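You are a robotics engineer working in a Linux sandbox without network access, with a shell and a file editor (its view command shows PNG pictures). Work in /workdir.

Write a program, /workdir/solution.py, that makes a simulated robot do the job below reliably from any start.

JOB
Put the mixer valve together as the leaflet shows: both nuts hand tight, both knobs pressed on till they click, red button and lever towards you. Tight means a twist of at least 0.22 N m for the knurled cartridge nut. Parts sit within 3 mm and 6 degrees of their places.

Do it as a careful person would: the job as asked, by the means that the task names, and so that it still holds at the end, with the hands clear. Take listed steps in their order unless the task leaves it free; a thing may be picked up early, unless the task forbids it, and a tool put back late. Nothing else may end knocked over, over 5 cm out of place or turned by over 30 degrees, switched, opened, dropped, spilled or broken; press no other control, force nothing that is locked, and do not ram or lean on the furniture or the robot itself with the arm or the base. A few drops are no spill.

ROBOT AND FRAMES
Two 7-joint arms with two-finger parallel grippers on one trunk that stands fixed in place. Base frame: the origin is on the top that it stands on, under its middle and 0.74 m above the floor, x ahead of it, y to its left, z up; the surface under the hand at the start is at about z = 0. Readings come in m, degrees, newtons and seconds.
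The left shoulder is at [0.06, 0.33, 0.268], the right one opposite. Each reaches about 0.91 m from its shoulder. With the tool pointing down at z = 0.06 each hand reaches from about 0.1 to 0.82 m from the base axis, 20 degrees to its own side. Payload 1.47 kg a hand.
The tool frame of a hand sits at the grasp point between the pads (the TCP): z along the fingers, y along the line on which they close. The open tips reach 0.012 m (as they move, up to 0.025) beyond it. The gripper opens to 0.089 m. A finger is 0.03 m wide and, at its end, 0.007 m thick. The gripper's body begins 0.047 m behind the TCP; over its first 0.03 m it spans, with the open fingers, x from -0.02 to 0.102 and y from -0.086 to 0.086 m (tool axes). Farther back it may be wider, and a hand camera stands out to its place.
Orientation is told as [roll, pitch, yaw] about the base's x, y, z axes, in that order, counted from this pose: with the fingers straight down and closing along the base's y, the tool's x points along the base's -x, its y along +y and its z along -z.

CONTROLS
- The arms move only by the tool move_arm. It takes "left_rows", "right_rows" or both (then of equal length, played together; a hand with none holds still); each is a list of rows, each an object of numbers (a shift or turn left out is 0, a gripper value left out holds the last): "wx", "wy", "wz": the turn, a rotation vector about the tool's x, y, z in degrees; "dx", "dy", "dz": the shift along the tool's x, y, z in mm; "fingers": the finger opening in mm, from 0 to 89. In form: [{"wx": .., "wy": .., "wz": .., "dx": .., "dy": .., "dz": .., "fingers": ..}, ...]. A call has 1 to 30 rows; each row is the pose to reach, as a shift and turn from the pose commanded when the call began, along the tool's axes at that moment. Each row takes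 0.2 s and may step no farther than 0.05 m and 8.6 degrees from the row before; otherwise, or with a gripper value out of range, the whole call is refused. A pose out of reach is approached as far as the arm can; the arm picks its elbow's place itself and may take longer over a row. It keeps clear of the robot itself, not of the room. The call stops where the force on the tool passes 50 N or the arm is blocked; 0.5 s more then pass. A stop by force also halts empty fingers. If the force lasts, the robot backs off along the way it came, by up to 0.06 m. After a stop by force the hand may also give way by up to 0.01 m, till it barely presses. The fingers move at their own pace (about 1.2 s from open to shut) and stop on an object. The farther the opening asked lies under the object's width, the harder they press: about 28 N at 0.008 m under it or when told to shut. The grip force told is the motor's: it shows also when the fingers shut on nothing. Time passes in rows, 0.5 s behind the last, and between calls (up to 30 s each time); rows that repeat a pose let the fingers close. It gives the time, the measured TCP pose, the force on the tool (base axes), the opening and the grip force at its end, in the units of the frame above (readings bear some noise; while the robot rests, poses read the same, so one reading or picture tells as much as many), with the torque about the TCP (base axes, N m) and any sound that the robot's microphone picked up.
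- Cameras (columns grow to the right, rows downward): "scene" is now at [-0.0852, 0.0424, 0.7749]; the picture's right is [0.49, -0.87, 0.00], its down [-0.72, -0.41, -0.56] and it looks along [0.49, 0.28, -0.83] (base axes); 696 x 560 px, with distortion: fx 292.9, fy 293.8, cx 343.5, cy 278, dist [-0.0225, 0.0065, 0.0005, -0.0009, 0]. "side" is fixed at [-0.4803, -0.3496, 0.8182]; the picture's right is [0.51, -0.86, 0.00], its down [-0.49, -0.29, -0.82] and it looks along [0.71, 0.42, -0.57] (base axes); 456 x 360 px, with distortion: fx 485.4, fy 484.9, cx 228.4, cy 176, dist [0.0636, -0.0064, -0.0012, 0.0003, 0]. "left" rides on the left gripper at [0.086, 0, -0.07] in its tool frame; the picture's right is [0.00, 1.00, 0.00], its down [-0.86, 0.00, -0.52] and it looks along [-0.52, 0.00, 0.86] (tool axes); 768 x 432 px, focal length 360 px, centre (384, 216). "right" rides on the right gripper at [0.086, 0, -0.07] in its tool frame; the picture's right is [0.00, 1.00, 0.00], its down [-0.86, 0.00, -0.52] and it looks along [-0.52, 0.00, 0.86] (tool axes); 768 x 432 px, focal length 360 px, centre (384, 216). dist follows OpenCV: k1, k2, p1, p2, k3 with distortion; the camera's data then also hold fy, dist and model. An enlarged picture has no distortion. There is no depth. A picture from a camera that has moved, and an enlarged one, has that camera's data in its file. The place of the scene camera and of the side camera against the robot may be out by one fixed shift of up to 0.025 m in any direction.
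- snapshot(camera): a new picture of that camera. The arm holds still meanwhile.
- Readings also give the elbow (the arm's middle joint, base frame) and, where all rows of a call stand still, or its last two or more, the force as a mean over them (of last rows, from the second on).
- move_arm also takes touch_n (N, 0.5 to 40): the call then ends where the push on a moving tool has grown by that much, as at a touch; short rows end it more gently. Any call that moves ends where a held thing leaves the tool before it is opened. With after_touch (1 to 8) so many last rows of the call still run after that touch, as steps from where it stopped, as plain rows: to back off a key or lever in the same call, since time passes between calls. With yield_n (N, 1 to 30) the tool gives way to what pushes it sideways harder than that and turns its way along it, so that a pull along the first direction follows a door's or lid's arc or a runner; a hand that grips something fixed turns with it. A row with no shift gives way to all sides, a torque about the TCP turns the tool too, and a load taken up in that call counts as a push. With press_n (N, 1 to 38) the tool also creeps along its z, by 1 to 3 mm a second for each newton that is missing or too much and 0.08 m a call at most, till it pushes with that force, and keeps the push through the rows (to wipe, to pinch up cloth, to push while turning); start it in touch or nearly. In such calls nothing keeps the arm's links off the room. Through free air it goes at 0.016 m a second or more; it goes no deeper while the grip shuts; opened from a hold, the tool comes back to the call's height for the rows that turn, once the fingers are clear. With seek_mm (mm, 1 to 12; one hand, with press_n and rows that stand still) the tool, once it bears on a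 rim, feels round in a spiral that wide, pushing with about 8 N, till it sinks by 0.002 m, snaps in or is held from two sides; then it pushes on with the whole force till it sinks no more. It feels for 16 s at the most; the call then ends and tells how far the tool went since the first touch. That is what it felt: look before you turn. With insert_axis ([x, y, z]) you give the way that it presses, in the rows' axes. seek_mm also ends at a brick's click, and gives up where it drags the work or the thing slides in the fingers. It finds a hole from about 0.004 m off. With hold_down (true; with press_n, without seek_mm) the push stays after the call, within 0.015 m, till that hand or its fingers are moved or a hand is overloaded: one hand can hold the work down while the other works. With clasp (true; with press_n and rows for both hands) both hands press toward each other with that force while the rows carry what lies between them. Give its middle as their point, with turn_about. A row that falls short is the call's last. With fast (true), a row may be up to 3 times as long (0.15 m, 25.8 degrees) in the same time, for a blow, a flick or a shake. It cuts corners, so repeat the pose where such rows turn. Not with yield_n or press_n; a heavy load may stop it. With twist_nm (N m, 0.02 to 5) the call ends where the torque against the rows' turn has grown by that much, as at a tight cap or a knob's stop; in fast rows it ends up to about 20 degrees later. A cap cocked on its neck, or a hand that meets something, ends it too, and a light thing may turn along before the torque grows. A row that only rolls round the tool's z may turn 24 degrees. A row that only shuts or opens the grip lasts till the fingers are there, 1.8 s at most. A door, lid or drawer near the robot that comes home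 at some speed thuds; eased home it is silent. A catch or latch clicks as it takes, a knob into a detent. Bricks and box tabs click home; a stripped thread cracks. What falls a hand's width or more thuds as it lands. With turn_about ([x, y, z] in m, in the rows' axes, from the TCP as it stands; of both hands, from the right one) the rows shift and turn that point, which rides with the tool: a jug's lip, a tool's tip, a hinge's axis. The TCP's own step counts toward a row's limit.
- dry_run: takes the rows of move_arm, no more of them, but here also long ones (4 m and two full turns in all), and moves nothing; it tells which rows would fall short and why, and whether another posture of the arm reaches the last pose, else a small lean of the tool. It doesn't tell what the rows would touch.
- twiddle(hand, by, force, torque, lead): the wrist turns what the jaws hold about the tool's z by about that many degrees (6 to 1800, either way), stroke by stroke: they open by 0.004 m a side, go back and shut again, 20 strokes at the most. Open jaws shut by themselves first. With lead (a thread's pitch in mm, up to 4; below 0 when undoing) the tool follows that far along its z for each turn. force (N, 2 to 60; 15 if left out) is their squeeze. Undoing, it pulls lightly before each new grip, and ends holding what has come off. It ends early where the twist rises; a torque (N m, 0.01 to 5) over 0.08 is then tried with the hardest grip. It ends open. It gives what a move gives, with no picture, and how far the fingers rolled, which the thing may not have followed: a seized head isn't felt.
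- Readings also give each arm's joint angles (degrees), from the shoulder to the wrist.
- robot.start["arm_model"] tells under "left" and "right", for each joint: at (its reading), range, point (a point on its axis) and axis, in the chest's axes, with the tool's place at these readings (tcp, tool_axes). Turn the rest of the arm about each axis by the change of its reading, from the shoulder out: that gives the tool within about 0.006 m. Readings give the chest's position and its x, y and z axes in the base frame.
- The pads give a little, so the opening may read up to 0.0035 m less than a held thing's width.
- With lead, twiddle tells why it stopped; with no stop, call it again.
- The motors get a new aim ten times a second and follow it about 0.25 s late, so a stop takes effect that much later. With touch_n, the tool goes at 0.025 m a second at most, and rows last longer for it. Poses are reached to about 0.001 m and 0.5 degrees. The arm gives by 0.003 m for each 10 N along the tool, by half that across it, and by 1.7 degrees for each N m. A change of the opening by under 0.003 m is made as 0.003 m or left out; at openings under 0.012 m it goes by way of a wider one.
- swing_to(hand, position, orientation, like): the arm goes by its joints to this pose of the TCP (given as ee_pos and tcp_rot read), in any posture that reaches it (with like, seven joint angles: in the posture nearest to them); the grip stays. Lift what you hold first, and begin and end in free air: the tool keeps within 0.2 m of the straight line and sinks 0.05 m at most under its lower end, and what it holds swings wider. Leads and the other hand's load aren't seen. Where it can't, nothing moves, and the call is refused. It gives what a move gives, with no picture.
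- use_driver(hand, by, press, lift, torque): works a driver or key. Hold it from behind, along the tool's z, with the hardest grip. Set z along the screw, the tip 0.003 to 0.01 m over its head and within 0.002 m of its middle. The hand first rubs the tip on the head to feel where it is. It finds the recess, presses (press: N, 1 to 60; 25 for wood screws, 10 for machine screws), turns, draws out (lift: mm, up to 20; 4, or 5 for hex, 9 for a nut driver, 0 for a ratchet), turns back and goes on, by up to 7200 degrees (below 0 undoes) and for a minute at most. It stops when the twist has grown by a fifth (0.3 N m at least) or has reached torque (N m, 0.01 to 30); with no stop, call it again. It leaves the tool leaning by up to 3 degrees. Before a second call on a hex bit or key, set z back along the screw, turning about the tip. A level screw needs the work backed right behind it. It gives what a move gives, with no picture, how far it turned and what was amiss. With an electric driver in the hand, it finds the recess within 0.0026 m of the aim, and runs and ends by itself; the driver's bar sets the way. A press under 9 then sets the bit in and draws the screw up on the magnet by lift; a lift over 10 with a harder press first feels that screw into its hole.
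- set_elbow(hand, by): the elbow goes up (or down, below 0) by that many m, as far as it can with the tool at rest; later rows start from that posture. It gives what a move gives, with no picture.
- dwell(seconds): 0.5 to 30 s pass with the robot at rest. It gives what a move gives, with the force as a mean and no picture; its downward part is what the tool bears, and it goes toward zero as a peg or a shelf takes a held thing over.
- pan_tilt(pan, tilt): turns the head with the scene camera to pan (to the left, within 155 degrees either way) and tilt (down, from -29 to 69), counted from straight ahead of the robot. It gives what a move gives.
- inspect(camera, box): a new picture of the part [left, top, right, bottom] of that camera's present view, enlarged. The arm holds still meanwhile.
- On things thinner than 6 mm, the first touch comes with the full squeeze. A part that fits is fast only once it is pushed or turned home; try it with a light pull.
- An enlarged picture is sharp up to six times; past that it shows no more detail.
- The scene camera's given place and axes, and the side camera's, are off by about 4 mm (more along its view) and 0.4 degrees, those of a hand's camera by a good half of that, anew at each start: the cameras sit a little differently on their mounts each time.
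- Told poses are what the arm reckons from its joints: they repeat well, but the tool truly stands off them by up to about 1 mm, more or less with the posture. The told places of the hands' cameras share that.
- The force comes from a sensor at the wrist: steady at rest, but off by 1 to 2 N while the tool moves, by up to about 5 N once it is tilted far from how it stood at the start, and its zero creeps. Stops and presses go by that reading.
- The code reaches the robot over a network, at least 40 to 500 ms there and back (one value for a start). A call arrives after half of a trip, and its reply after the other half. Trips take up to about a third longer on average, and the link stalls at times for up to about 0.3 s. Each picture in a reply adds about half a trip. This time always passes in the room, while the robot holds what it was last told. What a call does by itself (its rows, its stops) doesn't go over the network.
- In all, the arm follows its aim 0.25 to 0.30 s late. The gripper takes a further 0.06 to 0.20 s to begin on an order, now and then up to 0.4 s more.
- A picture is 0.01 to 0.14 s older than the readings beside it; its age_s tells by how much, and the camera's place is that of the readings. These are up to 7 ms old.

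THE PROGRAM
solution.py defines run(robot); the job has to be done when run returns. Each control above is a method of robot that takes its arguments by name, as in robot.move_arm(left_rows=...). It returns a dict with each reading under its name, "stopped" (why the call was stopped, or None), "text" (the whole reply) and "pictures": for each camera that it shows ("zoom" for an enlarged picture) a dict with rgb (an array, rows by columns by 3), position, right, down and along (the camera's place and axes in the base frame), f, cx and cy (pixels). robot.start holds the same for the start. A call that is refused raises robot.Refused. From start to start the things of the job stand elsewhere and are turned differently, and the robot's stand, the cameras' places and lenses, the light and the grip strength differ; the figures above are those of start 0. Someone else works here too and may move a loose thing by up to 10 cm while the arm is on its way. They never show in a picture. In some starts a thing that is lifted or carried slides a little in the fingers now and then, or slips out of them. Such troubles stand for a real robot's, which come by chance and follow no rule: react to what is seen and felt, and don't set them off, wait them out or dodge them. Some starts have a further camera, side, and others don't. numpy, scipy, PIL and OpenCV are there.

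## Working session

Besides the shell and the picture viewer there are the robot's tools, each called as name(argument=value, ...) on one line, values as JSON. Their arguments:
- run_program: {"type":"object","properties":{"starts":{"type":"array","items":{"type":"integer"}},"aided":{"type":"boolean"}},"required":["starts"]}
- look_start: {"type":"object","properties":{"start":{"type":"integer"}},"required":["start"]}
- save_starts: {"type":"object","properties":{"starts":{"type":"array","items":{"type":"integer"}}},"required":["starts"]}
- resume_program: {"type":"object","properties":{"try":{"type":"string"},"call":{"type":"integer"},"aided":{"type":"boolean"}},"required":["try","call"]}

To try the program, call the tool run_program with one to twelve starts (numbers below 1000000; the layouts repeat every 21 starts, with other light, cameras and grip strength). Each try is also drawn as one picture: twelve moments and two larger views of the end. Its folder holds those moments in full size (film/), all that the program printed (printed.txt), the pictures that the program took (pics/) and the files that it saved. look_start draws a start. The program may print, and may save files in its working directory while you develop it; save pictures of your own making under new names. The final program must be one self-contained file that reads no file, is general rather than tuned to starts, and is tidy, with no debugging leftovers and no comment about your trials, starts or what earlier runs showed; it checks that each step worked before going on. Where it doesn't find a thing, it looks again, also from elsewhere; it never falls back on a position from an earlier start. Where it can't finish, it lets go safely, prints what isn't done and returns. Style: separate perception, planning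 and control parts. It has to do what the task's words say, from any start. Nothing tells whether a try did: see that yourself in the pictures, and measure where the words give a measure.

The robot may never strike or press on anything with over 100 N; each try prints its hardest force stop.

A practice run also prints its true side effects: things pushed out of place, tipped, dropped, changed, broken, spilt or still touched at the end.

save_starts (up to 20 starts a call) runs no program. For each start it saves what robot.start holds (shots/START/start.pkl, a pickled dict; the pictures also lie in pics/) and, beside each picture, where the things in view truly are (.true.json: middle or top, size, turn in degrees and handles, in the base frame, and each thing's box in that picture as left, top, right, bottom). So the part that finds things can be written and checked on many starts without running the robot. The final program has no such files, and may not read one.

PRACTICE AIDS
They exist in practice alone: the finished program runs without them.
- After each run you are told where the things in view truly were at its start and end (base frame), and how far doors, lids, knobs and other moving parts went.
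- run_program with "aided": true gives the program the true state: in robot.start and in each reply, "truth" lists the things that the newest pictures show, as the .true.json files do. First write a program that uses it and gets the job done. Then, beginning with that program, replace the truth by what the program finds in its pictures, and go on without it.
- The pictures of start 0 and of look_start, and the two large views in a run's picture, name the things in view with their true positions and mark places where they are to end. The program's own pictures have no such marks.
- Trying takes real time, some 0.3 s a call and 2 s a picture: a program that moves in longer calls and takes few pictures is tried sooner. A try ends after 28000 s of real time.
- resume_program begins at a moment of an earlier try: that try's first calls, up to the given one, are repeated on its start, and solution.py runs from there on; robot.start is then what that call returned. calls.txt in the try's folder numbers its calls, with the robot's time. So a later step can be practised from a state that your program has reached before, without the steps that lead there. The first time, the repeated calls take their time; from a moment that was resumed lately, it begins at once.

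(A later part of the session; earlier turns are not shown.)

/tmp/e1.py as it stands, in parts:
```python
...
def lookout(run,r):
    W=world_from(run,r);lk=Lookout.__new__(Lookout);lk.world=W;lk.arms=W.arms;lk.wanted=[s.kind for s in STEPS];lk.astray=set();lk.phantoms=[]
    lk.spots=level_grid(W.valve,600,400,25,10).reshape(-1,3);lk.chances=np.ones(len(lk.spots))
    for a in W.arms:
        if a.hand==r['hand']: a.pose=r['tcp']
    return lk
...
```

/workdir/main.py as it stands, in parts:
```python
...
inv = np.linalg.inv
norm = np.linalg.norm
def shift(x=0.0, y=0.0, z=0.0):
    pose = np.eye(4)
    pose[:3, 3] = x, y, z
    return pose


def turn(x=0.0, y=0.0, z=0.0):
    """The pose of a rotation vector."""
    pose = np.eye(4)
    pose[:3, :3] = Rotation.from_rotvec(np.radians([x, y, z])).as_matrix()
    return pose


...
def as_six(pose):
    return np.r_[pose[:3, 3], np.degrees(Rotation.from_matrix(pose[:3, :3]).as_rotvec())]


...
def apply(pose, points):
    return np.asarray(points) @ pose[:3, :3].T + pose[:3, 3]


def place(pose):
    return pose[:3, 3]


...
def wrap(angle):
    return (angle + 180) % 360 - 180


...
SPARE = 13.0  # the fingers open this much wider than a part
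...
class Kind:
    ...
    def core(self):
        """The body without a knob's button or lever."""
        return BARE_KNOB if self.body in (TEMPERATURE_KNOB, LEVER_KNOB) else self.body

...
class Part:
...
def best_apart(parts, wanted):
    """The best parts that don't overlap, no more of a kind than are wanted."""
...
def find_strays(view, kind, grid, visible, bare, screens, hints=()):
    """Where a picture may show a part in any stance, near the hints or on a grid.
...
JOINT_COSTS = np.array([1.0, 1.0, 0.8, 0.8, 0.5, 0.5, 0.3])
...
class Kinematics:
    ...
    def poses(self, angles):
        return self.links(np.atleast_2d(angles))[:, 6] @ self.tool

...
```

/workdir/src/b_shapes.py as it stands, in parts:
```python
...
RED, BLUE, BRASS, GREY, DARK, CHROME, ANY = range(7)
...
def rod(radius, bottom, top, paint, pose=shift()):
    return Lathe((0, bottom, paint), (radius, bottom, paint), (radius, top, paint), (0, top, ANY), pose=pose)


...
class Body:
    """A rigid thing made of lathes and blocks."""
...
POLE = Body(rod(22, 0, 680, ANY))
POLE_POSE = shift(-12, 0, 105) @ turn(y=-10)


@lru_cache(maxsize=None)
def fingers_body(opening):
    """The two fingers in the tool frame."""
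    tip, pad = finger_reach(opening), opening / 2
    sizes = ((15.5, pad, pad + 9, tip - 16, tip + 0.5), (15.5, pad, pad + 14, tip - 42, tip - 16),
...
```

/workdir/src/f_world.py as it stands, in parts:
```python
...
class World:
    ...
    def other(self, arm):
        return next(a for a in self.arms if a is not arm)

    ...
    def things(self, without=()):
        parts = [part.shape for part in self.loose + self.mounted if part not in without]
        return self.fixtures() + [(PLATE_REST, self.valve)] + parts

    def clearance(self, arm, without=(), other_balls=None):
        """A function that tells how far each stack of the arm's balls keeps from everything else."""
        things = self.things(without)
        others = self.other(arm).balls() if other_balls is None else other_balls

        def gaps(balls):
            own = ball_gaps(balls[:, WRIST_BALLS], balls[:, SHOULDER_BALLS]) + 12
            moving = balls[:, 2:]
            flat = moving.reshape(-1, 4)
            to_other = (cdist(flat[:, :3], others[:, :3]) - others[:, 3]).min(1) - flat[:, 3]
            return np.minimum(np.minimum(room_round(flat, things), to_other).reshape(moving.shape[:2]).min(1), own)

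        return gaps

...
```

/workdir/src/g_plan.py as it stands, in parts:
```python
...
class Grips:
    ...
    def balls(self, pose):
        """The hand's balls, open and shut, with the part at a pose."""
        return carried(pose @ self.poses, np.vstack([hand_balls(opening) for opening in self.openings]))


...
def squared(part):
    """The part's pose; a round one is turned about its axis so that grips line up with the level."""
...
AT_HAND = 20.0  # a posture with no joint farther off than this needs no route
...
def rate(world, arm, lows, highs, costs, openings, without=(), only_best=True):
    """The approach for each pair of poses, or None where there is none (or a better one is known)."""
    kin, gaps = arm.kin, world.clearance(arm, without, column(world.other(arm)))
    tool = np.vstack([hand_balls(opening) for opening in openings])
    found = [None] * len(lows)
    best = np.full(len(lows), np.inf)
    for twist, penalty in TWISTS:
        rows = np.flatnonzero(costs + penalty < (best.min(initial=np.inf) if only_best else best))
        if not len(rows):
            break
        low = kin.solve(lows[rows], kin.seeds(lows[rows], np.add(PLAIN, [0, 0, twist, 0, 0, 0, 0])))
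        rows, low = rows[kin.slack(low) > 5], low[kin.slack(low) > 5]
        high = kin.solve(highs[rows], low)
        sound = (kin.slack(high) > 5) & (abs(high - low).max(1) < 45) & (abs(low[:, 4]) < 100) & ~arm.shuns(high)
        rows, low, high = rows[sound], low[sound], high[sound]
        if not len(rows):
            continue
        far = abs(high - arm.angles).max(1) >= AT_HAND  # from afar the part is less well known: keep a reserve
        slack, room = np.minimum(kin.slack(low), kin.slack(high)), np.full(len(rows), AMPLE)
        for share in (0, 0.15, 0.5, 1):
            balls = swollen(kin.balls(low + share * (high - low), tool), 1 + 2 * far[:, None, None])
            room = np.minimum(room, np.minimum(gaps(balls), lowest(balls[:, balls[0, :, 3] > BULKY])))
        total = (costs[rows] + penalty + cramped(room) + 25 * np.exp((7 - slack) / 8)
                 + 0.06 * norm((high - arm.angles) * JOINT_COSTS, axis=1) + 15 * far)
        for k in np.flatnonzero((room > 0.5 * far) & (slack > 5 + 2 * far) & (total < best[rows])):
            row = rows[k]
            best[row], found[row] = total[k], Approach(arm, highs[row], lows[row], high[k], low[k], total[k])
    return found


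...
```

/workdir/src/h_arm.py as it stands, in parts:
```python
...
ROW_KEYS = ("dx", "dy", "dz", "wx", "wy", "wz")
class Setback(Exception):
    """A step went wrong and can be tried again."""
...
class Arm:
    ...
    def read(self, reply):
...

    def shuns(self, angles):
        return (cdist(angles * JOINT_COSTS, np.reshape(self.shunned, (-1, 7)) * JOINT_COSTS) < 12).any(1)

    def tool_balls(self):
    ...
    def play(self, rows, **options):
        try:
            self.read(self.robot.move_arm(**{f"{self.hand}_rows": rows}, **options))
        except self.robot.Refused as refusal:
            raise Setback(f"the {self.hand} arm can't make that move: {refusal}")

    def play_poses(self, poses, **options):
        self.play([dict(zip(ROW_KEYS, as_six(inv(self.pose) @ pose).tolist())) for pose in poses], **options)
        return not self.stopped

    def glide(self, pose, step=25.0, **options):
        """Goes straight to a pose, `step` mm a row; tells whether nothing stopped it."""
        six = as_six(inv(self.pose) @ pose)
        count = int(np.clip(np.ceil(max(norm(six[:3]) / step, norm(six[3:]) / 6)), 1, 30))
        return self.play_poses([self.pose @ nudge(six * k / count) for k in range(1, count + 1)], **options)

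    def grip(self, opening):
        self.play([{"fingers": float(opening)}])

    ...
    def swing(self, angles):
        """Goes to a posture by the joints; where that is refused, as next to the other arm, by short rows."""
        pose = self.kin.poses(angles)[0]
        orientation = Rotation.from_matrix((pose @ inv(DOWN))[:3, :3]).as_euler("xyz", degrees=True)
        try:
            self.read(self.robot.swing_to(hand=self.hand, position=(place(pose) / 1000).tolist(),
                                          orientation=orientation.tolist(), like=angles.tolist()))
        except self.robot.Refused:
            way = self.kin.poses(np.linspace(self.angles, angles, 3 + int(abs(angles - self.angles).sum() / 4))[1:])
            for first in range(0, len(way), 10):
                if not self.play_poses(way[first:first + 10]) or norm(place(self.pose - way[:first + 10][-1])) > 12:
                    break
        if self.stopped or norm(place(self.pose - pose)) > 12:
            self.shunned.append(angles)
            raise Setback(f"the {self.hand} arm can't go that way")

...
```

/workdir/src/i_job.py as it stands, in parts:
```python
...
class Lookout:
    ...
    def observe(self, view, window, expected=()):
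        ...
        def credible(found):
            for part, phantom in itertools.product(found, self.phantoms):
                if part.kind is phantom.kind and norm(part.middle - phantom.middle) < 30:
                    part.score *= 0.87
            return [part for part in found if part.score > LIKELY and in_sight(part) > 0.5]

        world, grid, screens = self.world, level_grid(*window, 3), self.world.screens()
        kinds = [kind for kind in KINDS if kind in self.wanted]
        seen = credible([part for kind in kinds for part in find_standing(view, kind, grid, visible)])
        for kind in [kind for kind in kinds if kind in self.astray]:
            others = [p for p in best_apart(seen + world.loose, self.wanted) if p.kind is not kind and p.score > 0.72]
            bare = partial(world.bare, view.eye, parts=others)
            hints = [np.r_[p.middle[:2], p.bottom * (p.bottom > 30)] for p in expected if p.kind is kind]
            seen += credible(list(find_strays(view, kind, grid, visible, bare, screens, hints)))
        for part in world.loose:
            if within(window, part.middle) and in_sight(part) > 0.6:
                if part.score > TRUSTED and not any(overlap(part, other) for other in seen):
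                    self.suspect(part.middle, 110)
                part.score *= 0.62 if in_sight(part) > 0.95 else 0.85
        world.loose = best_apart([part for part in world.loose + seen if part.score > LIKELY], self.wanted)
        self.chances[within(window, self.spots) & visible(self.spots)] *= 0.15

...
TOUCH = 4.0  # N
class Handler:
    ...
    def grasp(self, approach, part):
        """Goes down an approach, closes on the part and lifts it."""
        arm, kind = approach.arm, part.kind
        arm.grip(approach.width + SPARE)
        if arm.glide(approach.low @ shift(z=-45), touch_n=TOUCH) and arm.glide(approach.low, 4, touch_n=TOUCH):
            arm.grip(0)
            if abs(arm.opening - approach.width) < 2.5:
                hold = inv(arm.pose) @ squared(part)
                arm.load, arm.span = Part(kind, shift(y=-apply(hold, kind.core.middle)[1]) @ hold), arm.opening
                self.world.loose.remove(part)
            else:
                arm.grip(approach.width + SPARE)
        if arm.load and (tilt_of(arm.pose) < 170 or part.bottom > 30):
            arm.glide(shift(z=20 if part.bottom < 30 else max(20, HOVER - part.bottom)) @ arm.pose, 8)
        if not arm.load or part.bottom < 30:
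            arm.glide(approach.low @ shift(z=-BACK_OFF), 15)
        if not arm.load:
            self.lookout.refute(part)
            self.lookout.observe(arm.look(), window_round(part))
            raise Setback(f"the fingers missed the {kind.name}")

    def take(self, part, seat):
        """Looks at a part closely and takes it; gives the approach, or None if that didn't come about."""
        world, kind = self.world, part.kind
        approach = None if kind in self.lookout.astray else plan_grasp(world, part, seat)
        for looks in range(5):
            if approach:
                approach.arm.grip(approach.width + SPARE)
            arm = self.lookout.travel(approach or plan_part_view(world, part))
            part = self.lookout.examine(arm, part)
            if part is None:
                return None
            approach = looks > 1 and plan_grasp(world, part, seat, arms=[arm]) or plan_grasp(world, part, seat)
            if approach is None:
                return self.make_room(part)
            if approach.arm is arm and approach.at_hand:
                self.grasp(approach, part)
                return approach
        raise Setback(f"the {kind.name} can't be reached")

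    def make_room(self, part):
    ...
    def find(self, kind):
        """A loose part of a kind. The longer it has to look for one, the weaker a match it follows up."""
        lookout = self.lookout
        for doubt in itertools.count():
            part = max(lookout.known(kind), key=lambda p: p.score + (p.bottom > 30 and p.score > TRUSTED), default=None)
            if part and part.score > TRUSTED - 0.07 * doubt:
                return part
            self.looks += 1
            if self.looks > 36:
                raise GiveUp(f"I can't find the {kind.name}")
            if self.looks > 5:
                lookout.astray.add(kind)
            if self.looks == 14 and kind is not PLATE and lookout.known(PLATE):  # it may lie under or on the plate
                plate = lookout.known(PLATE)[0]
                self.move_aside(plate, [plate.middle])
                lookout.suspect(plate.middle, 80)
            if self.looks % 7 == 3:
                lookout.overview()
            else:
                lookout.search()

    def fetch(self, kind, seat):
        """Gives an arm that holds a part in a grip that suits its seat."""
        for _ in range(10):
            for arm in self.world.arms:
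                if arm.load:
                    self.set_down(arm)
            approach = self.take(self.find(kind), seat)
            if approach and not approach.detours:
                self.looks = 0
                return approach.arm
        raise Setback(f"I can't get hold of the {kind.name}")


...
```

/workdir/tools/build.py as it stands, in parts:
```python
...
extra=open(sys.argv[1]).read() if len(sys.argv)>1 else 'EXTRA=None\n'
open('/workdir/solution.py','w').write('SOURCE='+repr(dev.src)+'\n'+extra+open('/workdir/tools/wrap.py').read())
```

```bash
cd /workdir; python3 - <<'E'
def sub(f,a,b):
    s=open(f).read(); assert s.count(a)==1,(f,a,s.count(a)); open(f,'w').write(s.replace(a,b))
b='src/b_shapes.py'
sub(b,'''POLE_POSE = shift(-12, 0, 105) @ turn(y=-10)
''','''POLE_POSE = shift(-12, 0, 105) @ turn(y=-10)

# The robot keeps its hands out of these, round the stand, the arm's own foot and the other arm's.
STAND_GUARD = Body(rod(57, 0, 52, ANY))
OWN_GUARD = Body(rod(88, 0, 75, ANY), rod(74, 0, 170, ANY))
OTHER_GUARD = Body(rod(88, 0, 75, ANY), rod(77, 0, 325, ANY))
''')
w='src/f_world.py'
sub(w,'''        things = self.things(without)
        others = self.other(arm).balls() if other_balls is None else other_balls
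''','''        things = self.things(without) + [(STAND_GUARD, shift()), (OWN_GUARD, shift(*arm.kin.base)),
                                         (OTHER_GUARD, shift(*self.other(arm).kin.base))]
        others = self.other(arm).balls() if other_balls is None else other_balls
''')
h='src/h_arm.py'
sub(h,'''    def shuns(self, angles):
        return (cdist(angles * JOINT_COSTS, np.reshape(self.shunned, (-1, 7)) * JOINT_COSTS) < 12).any(1)
''','''    def misgivings(self, angles):
        """How near each posture is to each shunned one, from 0 to 1."""
        return np.exp(-cdist(angles * JOINT_COSTS, np.reshape(self.shunned, (-1, 7)) * JOINT_COSTS) / 40)

    def shuns(self, angles):
        return (self.misgivings(angles)[:, -3:] > 0.75).any(1)
''')
sub(h,'''        self.play([dict(zip(ROW_KEYS, as_six(inv(self.pose) @ pose).tolist())) for pose in poses], **options)
        return not self.stopped
''','''        """Goes through some poses; tells whether it got to the last."""
        self.play([dict(zip(ROW_KEYS, as_six(inv(self.pose) @ pose).tolist())) for pose in poses], **options)
        return self.arrived(poses[-1])

    def arrived(self, pose):
        return not self.stopped and norm(place(self.pose - pose)) < 4
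''')
sub(h,'"""Goes straight to a pose, `step` mm a row; tells whether nothing stopped it."""','"""Goes straight to a pose, `step` mm a row; tells whether it got there."""')
sub(h,'''                if not self.play_poses(way[first:first + 10]) or norm(place(self.pose - way[:first + 10][-1])) > 12:
                    break
        if self.stopped or norm(place(self.pose - pose)) > 12:
''','''                if not self.play_poses(way[first:first + 10]):
                    break
        if not self.arrived(pose) or abs(self.angles - angles).max() > 2 * AT_HAND:
''')
g='src/g_plan.py'
sub(g,'''                 + 0.06 * norm((high - arm.angles) * JOINT_COSTS, axis=1) + 15 * far)
''','''                 + 0.06 * norm((high - arm.angles) * JOINT_COSTS, axis=1) + 15 * far + 90 * arm.misgivings(high).sum(1))
''')
j='src/i_job.py'
sub(j,'''        if arm.glide(approach.low @ shift(z=-45), touch_n=TOUCH) and arm.glide(approach.low, 4, touch_n=TOUCH):
            arm.grip(0)
            if abs(arm.opening - approach.width) < 2.5:
                hold = inv(arm.pose) @ squared(part)
                arm.load, arm.span = Part(kind, shift(y=-apply(hold, kind.core.middle)[1]) @ hold), arm.opening
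                self.world.loose.remove(part)
            else:
                arm.grip(approach.width + SPARE)
''','''        if arm.glide(approach.low @ shift(z=-45), touch_n=TOUCH) and arm.glide(approach.low, 4, touch_n=TOUCH):
            arm.grip(0)
            if abs(arm.opening - approach.width) < 2.5:
                hold = inv(arm.pose) @ squared(part)
                arm.load, arm.span = Part(kind, shift(y=-apply(hold, kind.core.middle)[1]) @ hold), arm.opening
                self.world.loose.remove(part)
            else:
                arm.grip(approach.width + SPARE)
        elif not arm.stopped:
            arm.shunned.append(approach.angles)
            arm.glide(approach.high, 15)
            raise Setback(f"the {arm.hand} hand falls short of the {kind.name}")
''')
sub(j,'''                self.grasp(approach, part)
                return approach
        raise Setback''','''                self.grasp(approach, part)
                return approach
        approach.arm.shunned.append(approach.angles)
        raise Setback''')
sub(j,'''            for arm in self.world.arms:
                del arm.shunned[:-3]
            try:''','''            try:''')
sub(j,'''            seen += credible(list(find_strays(view, kind, grid, visible, bare, screens, hints)))
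''','''            for part in find_strays(view, kind, grid, visible, bare, screens, hints):
                seen += credible([part])
                if len(best_apart([p for p in seen if p.kind is kind and p.score > 0.72], self.wanted)) \\
                        == self.wanted.count(kind):
                    break
''')
sub(j,'''            if self.looks > 5:
                lookout.astray.add(kind)
''','''            if self.looks > 5:
                lookout.astray.add(kind)
            if self.looks % 7 == 3 and self.looks > 7:
                lookout.phantoms.clear()
''')
s=open('tools/wrap.py').read().replace('>2700','>5400');open('tools/wrap.py','w').write(s)
E
sed -n 1,200p tools/sim.py
```

```text
"""offline planning chain"""
import sys;sys.path.insert(0,'/workdir/tools')
from dev import *
VS=pickle.load(open('/workdir/valves.pkl','rb'))
NAMES={'white':WHITE,'blue':FLOW,'nut':NUTS,'ring':RING,'sleeve':SLEEVES,'plate':PLATE,'temperature':KNOB,'lever':LEVER}
def mkworld(n):
    rb=Fake(n);V={0:shift(395.3,140.9)@turn(z=-135),2:shift(395.3,140.9)@turn(z=-135)}.get(n,VS[n][0])
    V=shift(*place(V))@turn(z=45*round(yaw_of(V)/45))
    T=truth(n);L=[t for t in T if t['name']=='leaflet'][0]
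    W=World([Arm(rb,'left'),Arm(rb,'right')],V,shift(L['centre'][0]*1000,L['centre'][1]*1000)@turn(z=L['yaw']),V@shift(y=400))
    for a in W.arms: a.valve=V
    for t in T:
        for k,kind in NAMES.items():
            if k in t['name']:
                R=turn(z=t['yaw']);c=np.array(t['centre'])*1000-apply(R,kind.body.middle)
                W.loose.append(Part(kind,shift(c[0],c[1],t['foot_top_z'][0]*1000 if t['tilt']==0 else 12)@R))
    return W
def go(W,g):
    t=time.time();r=plan_travel(W,g);dt=time.time()-t
    if r: o=W.other(g.arm);o.angles=r[0][-1];o.pose=o.kin.poses(o.angles)[0]
    g.arm.angles=g.angles;g.arm.pose=g.high
    return ('NOROUTE' if r is None else '')+('(route %.0fs)'%dt if dt>3 else '')
def chain(W,p,seat,trace=None):
    s='';kind=p.kind
    for n in range(5):
        t=time.time();g=plan_grasp(W,p,seat);dt=time.time()-t
        if not g: return s+' NO GRASP',99
        a=g.arm;a.opening=g.width+SPARE
        s+=' [t%.0f %s r%.0f c%.0f w%.0f lean%.0f q3 %.0f q5 %.0f q6 %.0f %.1fs]'%(tilt_of(p.pose),a.hand[0],norm(place(g.low)[:2]-a.kin.base[:2]),g.cost,g.width,180-tilt_of(g.low),*g.low_angles[[2,4,5]],dt)+go(W,g)
        if trace is not None: trace.append((p,g))
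        W.loose=[x for x in W.loose if x is not p];a.load=Part(kind,inv(g.low)@squared(p));a.span=a.opening=g.width
        pl=plan_placing(W,a,kind,a.load.pose,seat) if (not g.detours) else plan_set_down(W,a,[])
        if not pl: a.load=None;return s+' NOPLACE',99
        s+=go(W,pl);hold=a.load.pose;a.load=None
        if (not g.detours): return s,n
        p=settled(Part(kind,pl.low@hold));W.loose.append(p);s+=' ->lean%.0f'%(180-tilt_of(pl.low))
        if trace is not None: trace.append((p,pl))
    return s+' LOOP',99
if __name__=='__main__':
  for n in map(int,sys.argv[1:]):
    W=mkworld(n)
    for st in STEPS:
        c=[p for p in W.loose if p.kind is st.kind]
        if not c: continue
        s,k=chain(W,c[0],st.seat(W.valve));W.loose=[x for x in W.loose if x is not c[0]];W.mounted.append(Part(st.kind,st.seat(W.valve)))
        if k or 'NO' in s or '(' in s or float(s.split(' c')[1].split()[0])>85: print(n,st.kind.name,s,flush=True)
```

```bash
cd /workdir && ls src tools && wc -l src/*.py && (time timeout 550 python3 tools/sim.py 8 11 5 1)
```

```text
src:
a_geometry.py
b_shapes.py
c_vision.py
d_find.py
e_kin.py
f_world.py
g_plan.py
h_arm.py
i_job.py

tools:
build.py
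dev.py
drops.py
lg.py
meas.py
mont.py
prof.py
sim.py
wrap.py
x_drop.py
x_dry.py
   110 src/a_geometry.py
   266 src/b_shapes.py
   233 src/c_vision.py
   420 src/d_find.py
   126 src/e_kin.py
   222 src/f_world.py
   344 src/g_plan.py
   149 src/h_arm.py
   584 src/i_job.py
  2454 total
8 white cartridge  [t0 r r588 c115 w24 lean20 q3 0 q5 31 q6 40 3.7s] ->lean20 [t0 r r367 c21 w18 lean0 q3 0 q5 -0 q6 30 0.2s]
8 cartridge nut  [t0 l r395 c117 w35 lean30 q3 0 q5 41 q6 46 1.0s] ->lean30 [t0 l r408 c38 w35 lean0 q3 0 q5 0 q6 27 0.2s]
11 sleeve  [t0 r r771 c81 w42 lean20 q3 0 q5 15 q6 48 4.8s] ->lean20 [t0 r r370 c35 w42 lean0 q3 0 q5 0 q6 29 0.2s]
5 cartridge nut  [t0 r r409 c140 w35 lean10 q3 0 q5 -16 q6 35 1.2s] ->lean10 [t0 r r712 c47 w35 lean0 q3 0 q5 -0 q6 68 0.2s]
5 sleeve  [t0 r r123 c121 w42 lean40 q3 0 q5 1 q6 64 5.0s] ->lean40 [t0 l r399 c47 w42 lean0 q3 0 q5 0 q6 30 0.2s]
1 cartridge nut  [t0 l r745 c124 w35 lean20 q3 0 q5 -13 q6 35 1.1s] ->lean20 [t0 l r364 c37 w35 lean0 q3 0 q5 -0 q6 25 0.2s]
real	0m39.528s
user	0m45.977s
sys	0m2.046s
```

```bash
cd /workdir && (time timeout 570 python3 tools/sim.py 0 2 3 4 6 7 9 10 12 13 14 15 16 17 18 19 20)
```

```text
3 lever knob  [t0 r r408 c101 w41 lean20 q3 0 q5 10 q6 54 1.7s] ->lean20 [t0 r r356 c32 w41 lean0 q3 0 q5 0 q6 25 0.1s]
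6 sleeve  [t0 l r358 c100 w42 lean20 q3 0 q5 19 q6 48 5.1s] ->lean20 [t0 l r463 c32 w42 lean0 q3 0 q5 0 q6 34 0.2s]
13 cartridge nut  [t0 r r609 c125 w35 lean30 q3 0 q5 44 q6 44 1.2s] ->lean30 [t0 l r534 c39 w35 lean0 q3 0 q5 0 q6 38 0.2s]
17 cartridge nut  [t0 l r370 c121 w35 lean30 q3 0 q5 3 q6 65 0.9s] ->lean30 [t0 l r336 c40 w35 lean0 q3 0 q5 0 q6 23 0.2s]
17 lever knob  [t0 r r445 c110 w41 lean20 q3 0 q5 17 q6 53 1.9s] ->lean20 [t0 r r700 c31 w41 lean0 q3 0 q5 -0 q6 64 0.1s]
18 sleeve  [t0 r r530 c113 w42 lean20 q3 0 q5 38 q6 25 4.7s] ->lean20 [t0 l r505 c40 w42 lean0 q3 0 q5 -0 q6 38 0.2s]
18 temperature knob  [t0 l r438 c99 w41 lean0 q3 0 q5 -0 q6 30 2.1s] ->lean0 [t0 l r456 c29 w41 lean0 q3 0 q5 -0 q6 31 0.1s]
18 lever knob  [t0 l r360 c101 w41 lean20 q3 0 q5 23 q6 44 1.8s] ->lean20 [t0 l r456 c21 w41 lean0 q3 0 q5 -0 q6 31 0.1s]Traceback (most recent call last):
  File "/workdir/tools/sim.py", line 41, in <module>
    W=mkworld(n)
  File "/workdir/tools/sim.py", line 7, in mkworld
    rb=Fake(n);V={0:shift(395.3,140.9)@turn(z=-135),2:shift(395.3,140.9)@turn(z=-135)}.get(n,VS[n][0])
                                                                                             ~~^^^
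KeyError: 20

real	1m35.114s
user	1m41.797s
sys	0m4.004s
```

```bash
cd /workdir && cat src/a_geometry.py src/b_shapes.py
```

```text
"""Assembles the mixer valve in the leaflet's order, with two arms and their cameras.

Lengths are in mm, angles in degrees, poses are 4 x 4 matrices in the base frame.
The valve's own frame has its origin on the bench under its middle, x from the red to the
blue pipe end and y to the back. A part's frame has its origin in the middle of its foot.
"""
import itertools
from dataclasses import dataclass
from functools import cached_property, lru_cache, partial

import cv2
import numpy as np
from scipy.optimize import least_squares
from scipy.sparse.csgraph import dijkstra
from scipy.spatial.distance import cdist
from scipy.spatial.transform import Rotation

cv2.setNumThreads(1)

# =============================================================================
# Geometry
# =============================================================================

UP = np.array([0.0, 0.0, 1.0])
inv = np.linalg.inv
norm = np.linalg.norm


def shift(x=0.0, y=0.0, z=0.0):
    pose = np.eye(4)
    pose[:3, 3] = x, y, z
    return pose


def turn(x=0.0, y=0.0, z=0.0):
    """The pose of a rotation vector."""
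    pose = np.eye(4)
    pose[:3, :3] = Rotation.from_rotvec(np.radians([x, y, z])).as_matrix()
    return pose


def nudge(six):
    """The pose of a shift followed by a rotation vector."""
    return shift(*six[:3]) @ turn(*six[3:])


def as_six(pose):
    return np.r_[pose[:3, 3], np.degrees(Rotation.from_matrix(pose[:3, :3]).as_rotvec())]


def frame(x, y, z, origin):
    """A pose from three nearly square axes."""
    u, _, vt = np.linalg.svd(np.column_stack([x, y, z]))
    pose = shift(*origin)
    pose[:3, :3] = u @ vt
    return pose


def apply(pose, points):
    return np.asarray(points) @ pose[:3, :3].T + pose[:3, 3]


def place(pose):
    return pose[:3, 3]


def unit(vectors):
    return vectors / np.maximum(norm(vectors, axis=-1, keepdims=True), 1e-9)


def heading(vector):
    return float(np.degrees(np.arctan2(vector[1], vector[0])))


def yaw_of(pose):
    return heading(pose[:3, 0])


def tilt_of(pose):
    return float(np.degrees(np.arccos(np.clip(pose[2, 2], -1, 1))))


def wrap(angle):
    return (angle + 180) % 360 - 180


def apart(a, b):
    """The level distance between two poses."""
    return float(norm(place(a)[:2] - place(b)[:2]))


def disc(reach, step):
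    """Level offsets on a grid, up to a distance."""
    line = np.arange(-int(reach / step), int(reach / step) + 1) * float(step)
    x, y = (a.ravel() for a in np.meshgrid(line, line))
    return np.c_[x, y, 0 * x][np.hypot(x, y) <= reach + 0.45 * step]


DOWN = turn(y=180)


def upright_tool(position, yaw):
    """The tool pose with the fingers straight down."""
    return shift(*position) @ turn(z=yaw) @ DOWN


def finger_reach(opening):
    """How far the finger tips stand beyond the TCP; they swing on 55 mm links."""
    return float(np.sqrt(55.0 ** 2 - (opening / 2 - 9) ** 2) - 30)

# =============================================================================
# Shapes of the valve and its parts
# =============================================================================

RED, BLUE, BRASS, GREY, DARK, CHROME, ANY = range(7)
LIFT_OFF = 0.15  # sight lines start this far outside a surface


def ring_points(radius, count):
    """Points on a level circle, with the outward and the forward direction at each."""
    angle = (np.arange(count) + 0.5) * 2 * np.pi / count
    out = np.c_[np.cos(angle), np.sin(angle), np.zeros(count)]
    return radius * out, out, np.cross(UP, out)


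def spread(start, end, spacing):
    """Points along a line, clear of its ends."""
    count = max(1, round(norm(np.subtract(end, start)) / spacing))
    return np.linspace(start, end, 2 * count + 1)[1::2]


def rows_of(*columns):
    """A table with one row for each point of the first column."""
    return np.column_stack([np.broadcast_to(c, (len(columns[0]), np.shape(c)[-1])) for c in columns])


def box_distance(points, low, high):
    gap = np.maximum(low - points, points - high)
    return np.minimum(gap.max(-1), 0) + norm(np.maximum(gap, 0), axis=-1)


class Lathe:
    """A body of revolution. Its profile lists (radius, height, paint of the face that follows),
    outward along the foot, up the outside and inward along the top."""

    def __init__(self, *profile, pose=shift()):
        self.pose = pose
        self.corners = np.array([corner[:2] for corner in profile], float)
        self.paints = [corner[2] for corner in profile]
        self.ends = np.roll(self.corners, -1, axis=0)
        run = self.ends - self.corners
        self.normals = run[:, ::-1] * [1, -1] / norm(run, axis=1)[:, None]
        self.radius, top = self.corners.max(0)
        self.low = np.array([-self.radius, -self.radius, self.corners[:, 1].min()])
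        self.high = np.array([self.radius, self.radius, top])
        cells = (self.corners - [0, self.low[2]]) * 20
        self.section = np.zeros(cells.max(0).astype(int)[::-1] + 3, np.uint8)
        cv2.fillPoly(self.section, [np.round(cells + [0, 1]).astype(np.int32)], 1)

    def contains(self, p):
        row = np.clip((p[..., 2] - self.low[2]) * 20 + 1.5, 0, self.section.shape[0] - 1)
        column = np.minimum(np.hypot(p[..., 0], p[..., 1]) * 20 + 0.5, self.section.shape[1] - 1)
        return self.section[row.astype(int), column.astype(int)] > 0

    def distance(self, p):
        radial = np.hypot(p[..., 0], p[..., 1]) - self.radius
        axial = np.maximum(self.low[2] - p[..., 2], p[..., 2] - self.high[2])
        return np.minimum(np.maximum(radial, axial), 0) + np.hypot(np.maximum(radial, 0), np.maximum(axial, 0))

    def creases(self, spacing):
        for (radius, z), (nr, nz) in zip(self.corners, self.normals + np.roll(self.normals, 1, axis=0)):
            if radius > 0:
                points, out, forward = ring_points(radius, max(10, round(6.3 * radius / spacing)))
                yield rows_of(points + z * UP, (nr * out + nz * UP) / np.hypot(nr, nz), forward)

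    def outlines(self, eye, spacing):
        level = np.hypot(eye[0], eye[1])
        for (r0, z0), (r1, z1) in zip(self.corners, self.ends):
            if abs(r0 - r1) < 0.2 and z1 - z0 > 3 and level > r0:
                for side in (-1, 1):
                    angle = np.arctan2(eye[1], eye[0]) + side * np.arccos(r0 / level)
                    out = np.array([np.cos(angle), np.sin(angle), 0])
                    yield rows_of(spread(r0 * out + z0 * UP, r0 * out + z1 * UP, spacing), out, UP)

    def skin(self, spacing):
        for start, end, (nr, nz), paint in zip(self.corners, self.ends, self.normals, self.paints):
            for radius, z in spread(start, end, spacing) if paint != ANY else ():
                points, out, _ = ring_points(radius, max(4, round(6.3 * radius / spacing)))
                yield rows_of(points + z * UP, nr * out + nz * UP, [paint])


def rod(radius, bottom, top, paint, pose=shift()):
    return Lathe((0, bottom, paint), (radius, bottom, paint), (radius, top, paint), (0, top, ANY), pose=pose)


class Block:
    """A box, perhaps with upright holes (x, y, radius)."""

    def __init__(self, low, high, paint=ANY, sides=None, holes=(), pose=shift()):
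        self.low, self.high = np.array(low, float), np.array(high, float)
        self.paints = [paint if sides is None else sides] * 2 + [paint]
        self.holes, self.pose = holes, pose

    def in_hole(self, p, margin=0.0):
        found = np.zeros(p.shape[:-1], bool)
        for x, y, radius in self.holes:
            found |= np.hypot(p[..., 0] - x, p[..., 1] - y) < radius + margin
        return found

    def contains(self, p):
        return ((p > self.low) & (p < self.high)).all(-1) & ~self.in_hole(p)

    def distance(self, p):
        return box_distance(p, self.low, self.high)

    def creases(self, spacing):
        for axis, signs in itertools.product(range(3), itertools.product((-1, 1), repeat=2)):
            out, forward = np.insert(signs, axis, 0), np.eye(3)[axis]
            start, end = np.where(out > 0, self.high, self.low), np.where(out < 0, self.low, self.high)
            if norm(end - start) > 2:
                yield rows_of(spread(start, end, spacing), out / np.sqrt(2), forward)
        for (x, y, radius), (z, side) in itertools.product(self.holes, ((self.low[2], -1), (self.high[2], 1))):
            points, out, forward = ring_points(radius, round(6.3 * radius / spacing))
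            yield rows_of(points + [x, y, z], (side * UP - out) / np.sqrt(2), forward)

    def outlines(self, eye, spacing):
        return ()

    def skin(self, spacing):
        for axis, (corner, side) in itertools.product(range(3), ((self.low, -1), (self.high, 1))):
            if self.paints[axis] != ANY:
                lines = [[corner[k]] if k == axis else spread(self.low[k], self.high[k], spacing) for k in range(3)]
                points = np.array(list(itertools.product(*lines)))
                yield rows_of(points[~self.in_hole(points, 1)], side * np.eye(3)[axis], [self.paints[axis]])


def moved_rows(pose, table):
    """Rows of point, outward direction and forward direction or paint, in another frame."""
    table = table.copy()
    table[:, :3] = apply(pose, table[:, :3])
    for k in range(3, table.shape[1] - 2, 3):
        table[:, k:k + 3] = table[:, k:k + 3] @ pose[:3, :3].T
    return table


class Body:
    """A rigid thing made of lathes and blocks."""

    def __init__(self, *pieces, spacing=1.5):
        self.pieces, self.spacing = pieces, spacing
        self.backs = [inv(piece.pose) for piece in pieces]
        corners = np.vstack([apply(p.pose, list(itertools.product(*zip(p.low, p.high)))) for p in pieces])
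        self.low, self.high = corners.min(0), corners.max(0)
        self.middle = (self.low + self.high) / 2
        self.size = norm(self.high - self.low) / 2

    def contains(self, points):
        return np.any([p.contains(apply(back, points)) for p, back in zip(self.pieces, self.backs)], axis=0)

    def distance(self, points):
        return np.min([p.distance(apply(back, points)) for p, back in zip(self.pieces, self.backs)], axis=0)

    @cached_property
    def creases(self):
        table = np.vstack([moved_rows(p.pose, rows) for p in self.pieces for rows in p.creases(self.spacing)])
        return table[~self.contains(table[:, :3] + LIFT_OFF * table[:, 3:6])]

    @cached_property
    def corners(self):
        """A few points that outline the body."""
        return self.creases[np.unique((self.creases[:, :3] / 4).round(), axis=0, return_index=True)[1], :3]

    @cached_property
    def skin(self):
        """Painted points; a later piece covers an earlier one."""
        table = np.zeros((0, 7))
        for piece, back in zip(self.pieces, self.backs):
            table = table[~piece.contains(apply(back, table[:, :3] - LIFT_OFF * table[:, 3:6]))]
            table = np.vstack([table] + [moved_rows(piece.pose, rows) for rows in piece.skin(2 * self.spacing)])
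        return table

    def blocks(self, points, eye):
        """Whether the body stands between each point and the eye."""
        way = eye - points + 1e-9
        one, other = (self.low - points) / way, (self.high - points) / way
        enter = np.maximum(np.minimum(one, other).max(1), 0.3 / norm(way, axis=1))
        leave = np.minimum(np.maximum(one, other).min(1), 1)
        hit = enter < leave
        shares = enter[hit, None] + (leave - enter)[hit, None] * np.linspace(0.05, 1, 32) ** 2
        hit[hit] = self.contains(points[hit, None] + way[hit, None] * shares[..., None]).any(1)
        return hit

    def in_sight(self, table, eye):
        return table[~self.blocks(table[:, :3] + LIFT_OFF * table[:, 3:6], eye)]

    def edges_from(self, eye, most=10000):
        outlines = [moved_rows(p.pose, rows) for p, back in zip(self.pieces, self.backs)
                    for rows in p.outlines(apply(back, eye), self.spacing)]
        table = np.vstack([self.creases] + outlines)
        return self.in_sight(table[::1 + len(table) // most], eye)

    def skin_from(self, eye, up, most):
        """Painted points in sight. Chrome counts as grey where it mirrors the ceiling."""
        way = eye - self.skin[:, :3]
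        way /= norm(way, axis=1)[:, None]
        facing = (way * self.skin[:, 3:6]).sum(1)
        table = self.skin.copy()
        table[(table[:, 6] == CHROME) & (2 * facing * (table[:, 3:6] @ up) - way @ up > 0.3), 6] = GREY
        groups = [table[(table[:, 6] == paint) & (facing > 0.2)] for paint in range(CHROME)]
        return self.in_sight(np.vstack([group[::1 + len(group) // most] for group in groups]), eye)


def cartridge_body(paint, *band):
    return Body(Lathe((0, 0, paint), (10.9, 0, ANY), (12, 3.2, ANY), (12, 4.8, paint), *band,
                      (12, 20.4, ANY), (12, 21.9, paint), (11.9, 26.4, paint), (9, 26.4, paint),
                      (9, 41, paint), (8.1, 42.6, paint), (0, 42.6, ANY)),
                Lathe((0, 42, ANY), (3.95, 42, BRASS), (3.95, 60.8, BRASS), (3, 62.5, BRASS), (0, 62.5, ANY)))


WHITE_CARTRIDGE = cartridge_body(GREY, (12, 8.0, ANY), (12, 17.0, ANY))
BLUE_CARTRIDGE = cartridge_body(BLUE)
NUT = Body(Lathe((15.5, 0, BRASS), (17.65, 0, BRASS), (17.65, 14.6, BRASS), (16.95, 16, BRASS),
                 (9.65, 16, BRASS), (9.65, 9.3, BRASS), (15.5, 9.3, BRASS)))
STOP_RING = Body(Lathe((10.25, 0, RED), (14.75, 0, RED), (14.75, 8.9, RED), (10.25, 8.9, RED),
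                       (9.3, 7.5, RED), (9.3, 1.4, RED)))
SLEEVE = Body(Lathe((19.3, 0, CHROME), (21.1, 0, CHROME), (21.1, 45, CHROME), (19.3, 45, ANY),
                    (18.45, 43.6, DARK), (18.45, 1.4, ANY)))
FACE_PLATE = Body(Block((-88, -28, 0), (88, 28, 8), GREY, ANY, holes=[(-42, 0, 21.9), (42, 0, 21.9)]),
                  rod(5.9, 7.6, 8, ANY, shift(76)), rod(5.9, 7.6, 8, RED, shift(-76, 12)),
                  rod(5.9, 7.6, 8, BLUE, shift(-76, -12)), spacing=2.0)
BARE_KNOB = Body(Lathe((6.3, 0, CHROME), (20.7, 0, CHROME), (20.7, 27.4, ANY), (19.5, 29, CHROME), (0, 29, ANY),
                       (0, 17, ANY), (4.1, 17, ANY), (4.1, 2.2, ANY)))
TEMPERATURE_KNOB = Body(*BARE_KNOB.pieces, Block((-4.4, -25.7, 17.5), (4.4, -12.3, 30.5), RED))
LEVER_KNOB = Body(*BARE_KNOB.pieces, Block((-1.2, -19, 28.6), (1.2, -4, 29), ANY),
                  rod(3.9, 19, 47.7, CHROME, shift(z=22.3) @ turn(x=90)))

BORE_X = 42.0
MOUTHS = np.array([[-BORE_X, 0, 73], [BORE_X, 0, 73]])
BOSS = ((12.25, 48, ANY), (15, 48, BRASS), (15, 73, BRASS), (13.5, 73, BRASS), (12.25, 71.7, BRASS))
POST = ((0, 48, ANY), (5, 48, BRASS), (5, 67, BRASS), (3.9, 68, BRASS), (0, 68, ANY))
VALVE_TOP = Body(*[Lathe(*BOSS, pose=shift(x)) for x in (-BORE_X, BORE_X)],
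                 *[Lathe(*POST, pose=shift(x)) for x in (-75, 0, 75)])
VALVE = Body(Block((-134, -55, 0), (134, 55, 16)), Block((-81, -22, 16), (81, 22, 48), BRASS),
             Block((-12, 22, 21), (12, 40, 45)), *VALVE_TOP.pieces,
             *[rod(4, 16, 23, ANY, shift(x, y)) for x in (-68, 68) for y in (-34, 34)],
             *[rod(radius, near, far, paint, shift(z=33) @ turn(y=90 * side))
               for side, cap in ((-1, RED), (1, BLUE))
               for radius, near, far, paint in ((11.5, 81, 95, ANY), (7.5, 95, 118, ANY), (8.3, 118, 132, cap))],
             spacing=2.0)
PLATE_REST = Body(Block((-73, -160, 0), (-55, -104, 12)), Block((75, -160, 0), (93, -104, 12)),
                  Block((-55, -142, 0), (75, -122, 12)))

SHEET = shift(y=-96) @ turn(x=60.5)
LEAFLET = Body(Block((-210, 0, -2), (210, 304, 0), GREY, ANY, pose=SHEET), spacing=8.0)
EASEL = Body(Block((-216, -6, -60), (216, 310, 6), pose=SHEET), Block((-216, -20, 0), (216, 105, 130)))
WALL = Body(Block((-1500, -20, -100), (1500, 300, 1500)))
ARM_FOOT = Body(rod(64, 0, 18, ANY), rod(49, 0, 170, ANY), Block((-115, -30, 0), (-40, 30, 80)))
STAND = Body(rod(51, 0, 46, ANY), rod(39, 46, 90, ANY), Block((-106, -28, 83), (75, 28, 108)),
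             rod(37, 83, 108, ANY, shift(-72)))
POLE = Body(rod(22, 0, 680, ANY))
POLE_POSE = shift(-12, 0, 105) @ turn(y=-10)

# The robot keeps its hands out of these, round the stand, the arm's own foot and the other arm's.
STAND_GUARD = Body(rod(57, 0, 52, ANY))
OWN_GUARD = Body(rod(88, 0, 75, ANY), rod(74, 0, 170, ANY))
OTHER_GUARD = Body(rod(88, 0, 75, ANY), rod(77, 0, 325, ANY))


@lru_cache(maxsize=None)
def fingers_body(opening):
    """The two fingers in the tool frame."""
    tip, pad = finger_reach(opening), opening / 2
    sizes = ((15.5, pad, pad + 9, tip - 16, tip + 0.5), (15.5, pad, pad + 14, tip - 42, tip - 16),
             (18, pad - 2, pad + 36, -60, tip - 38))
    return Body(*[Block((-x, inner, back), (x, outer, front), pose=turn(z=side))
                  for side in (0, 180) for x, inner, outer, back, front in sizes])
```

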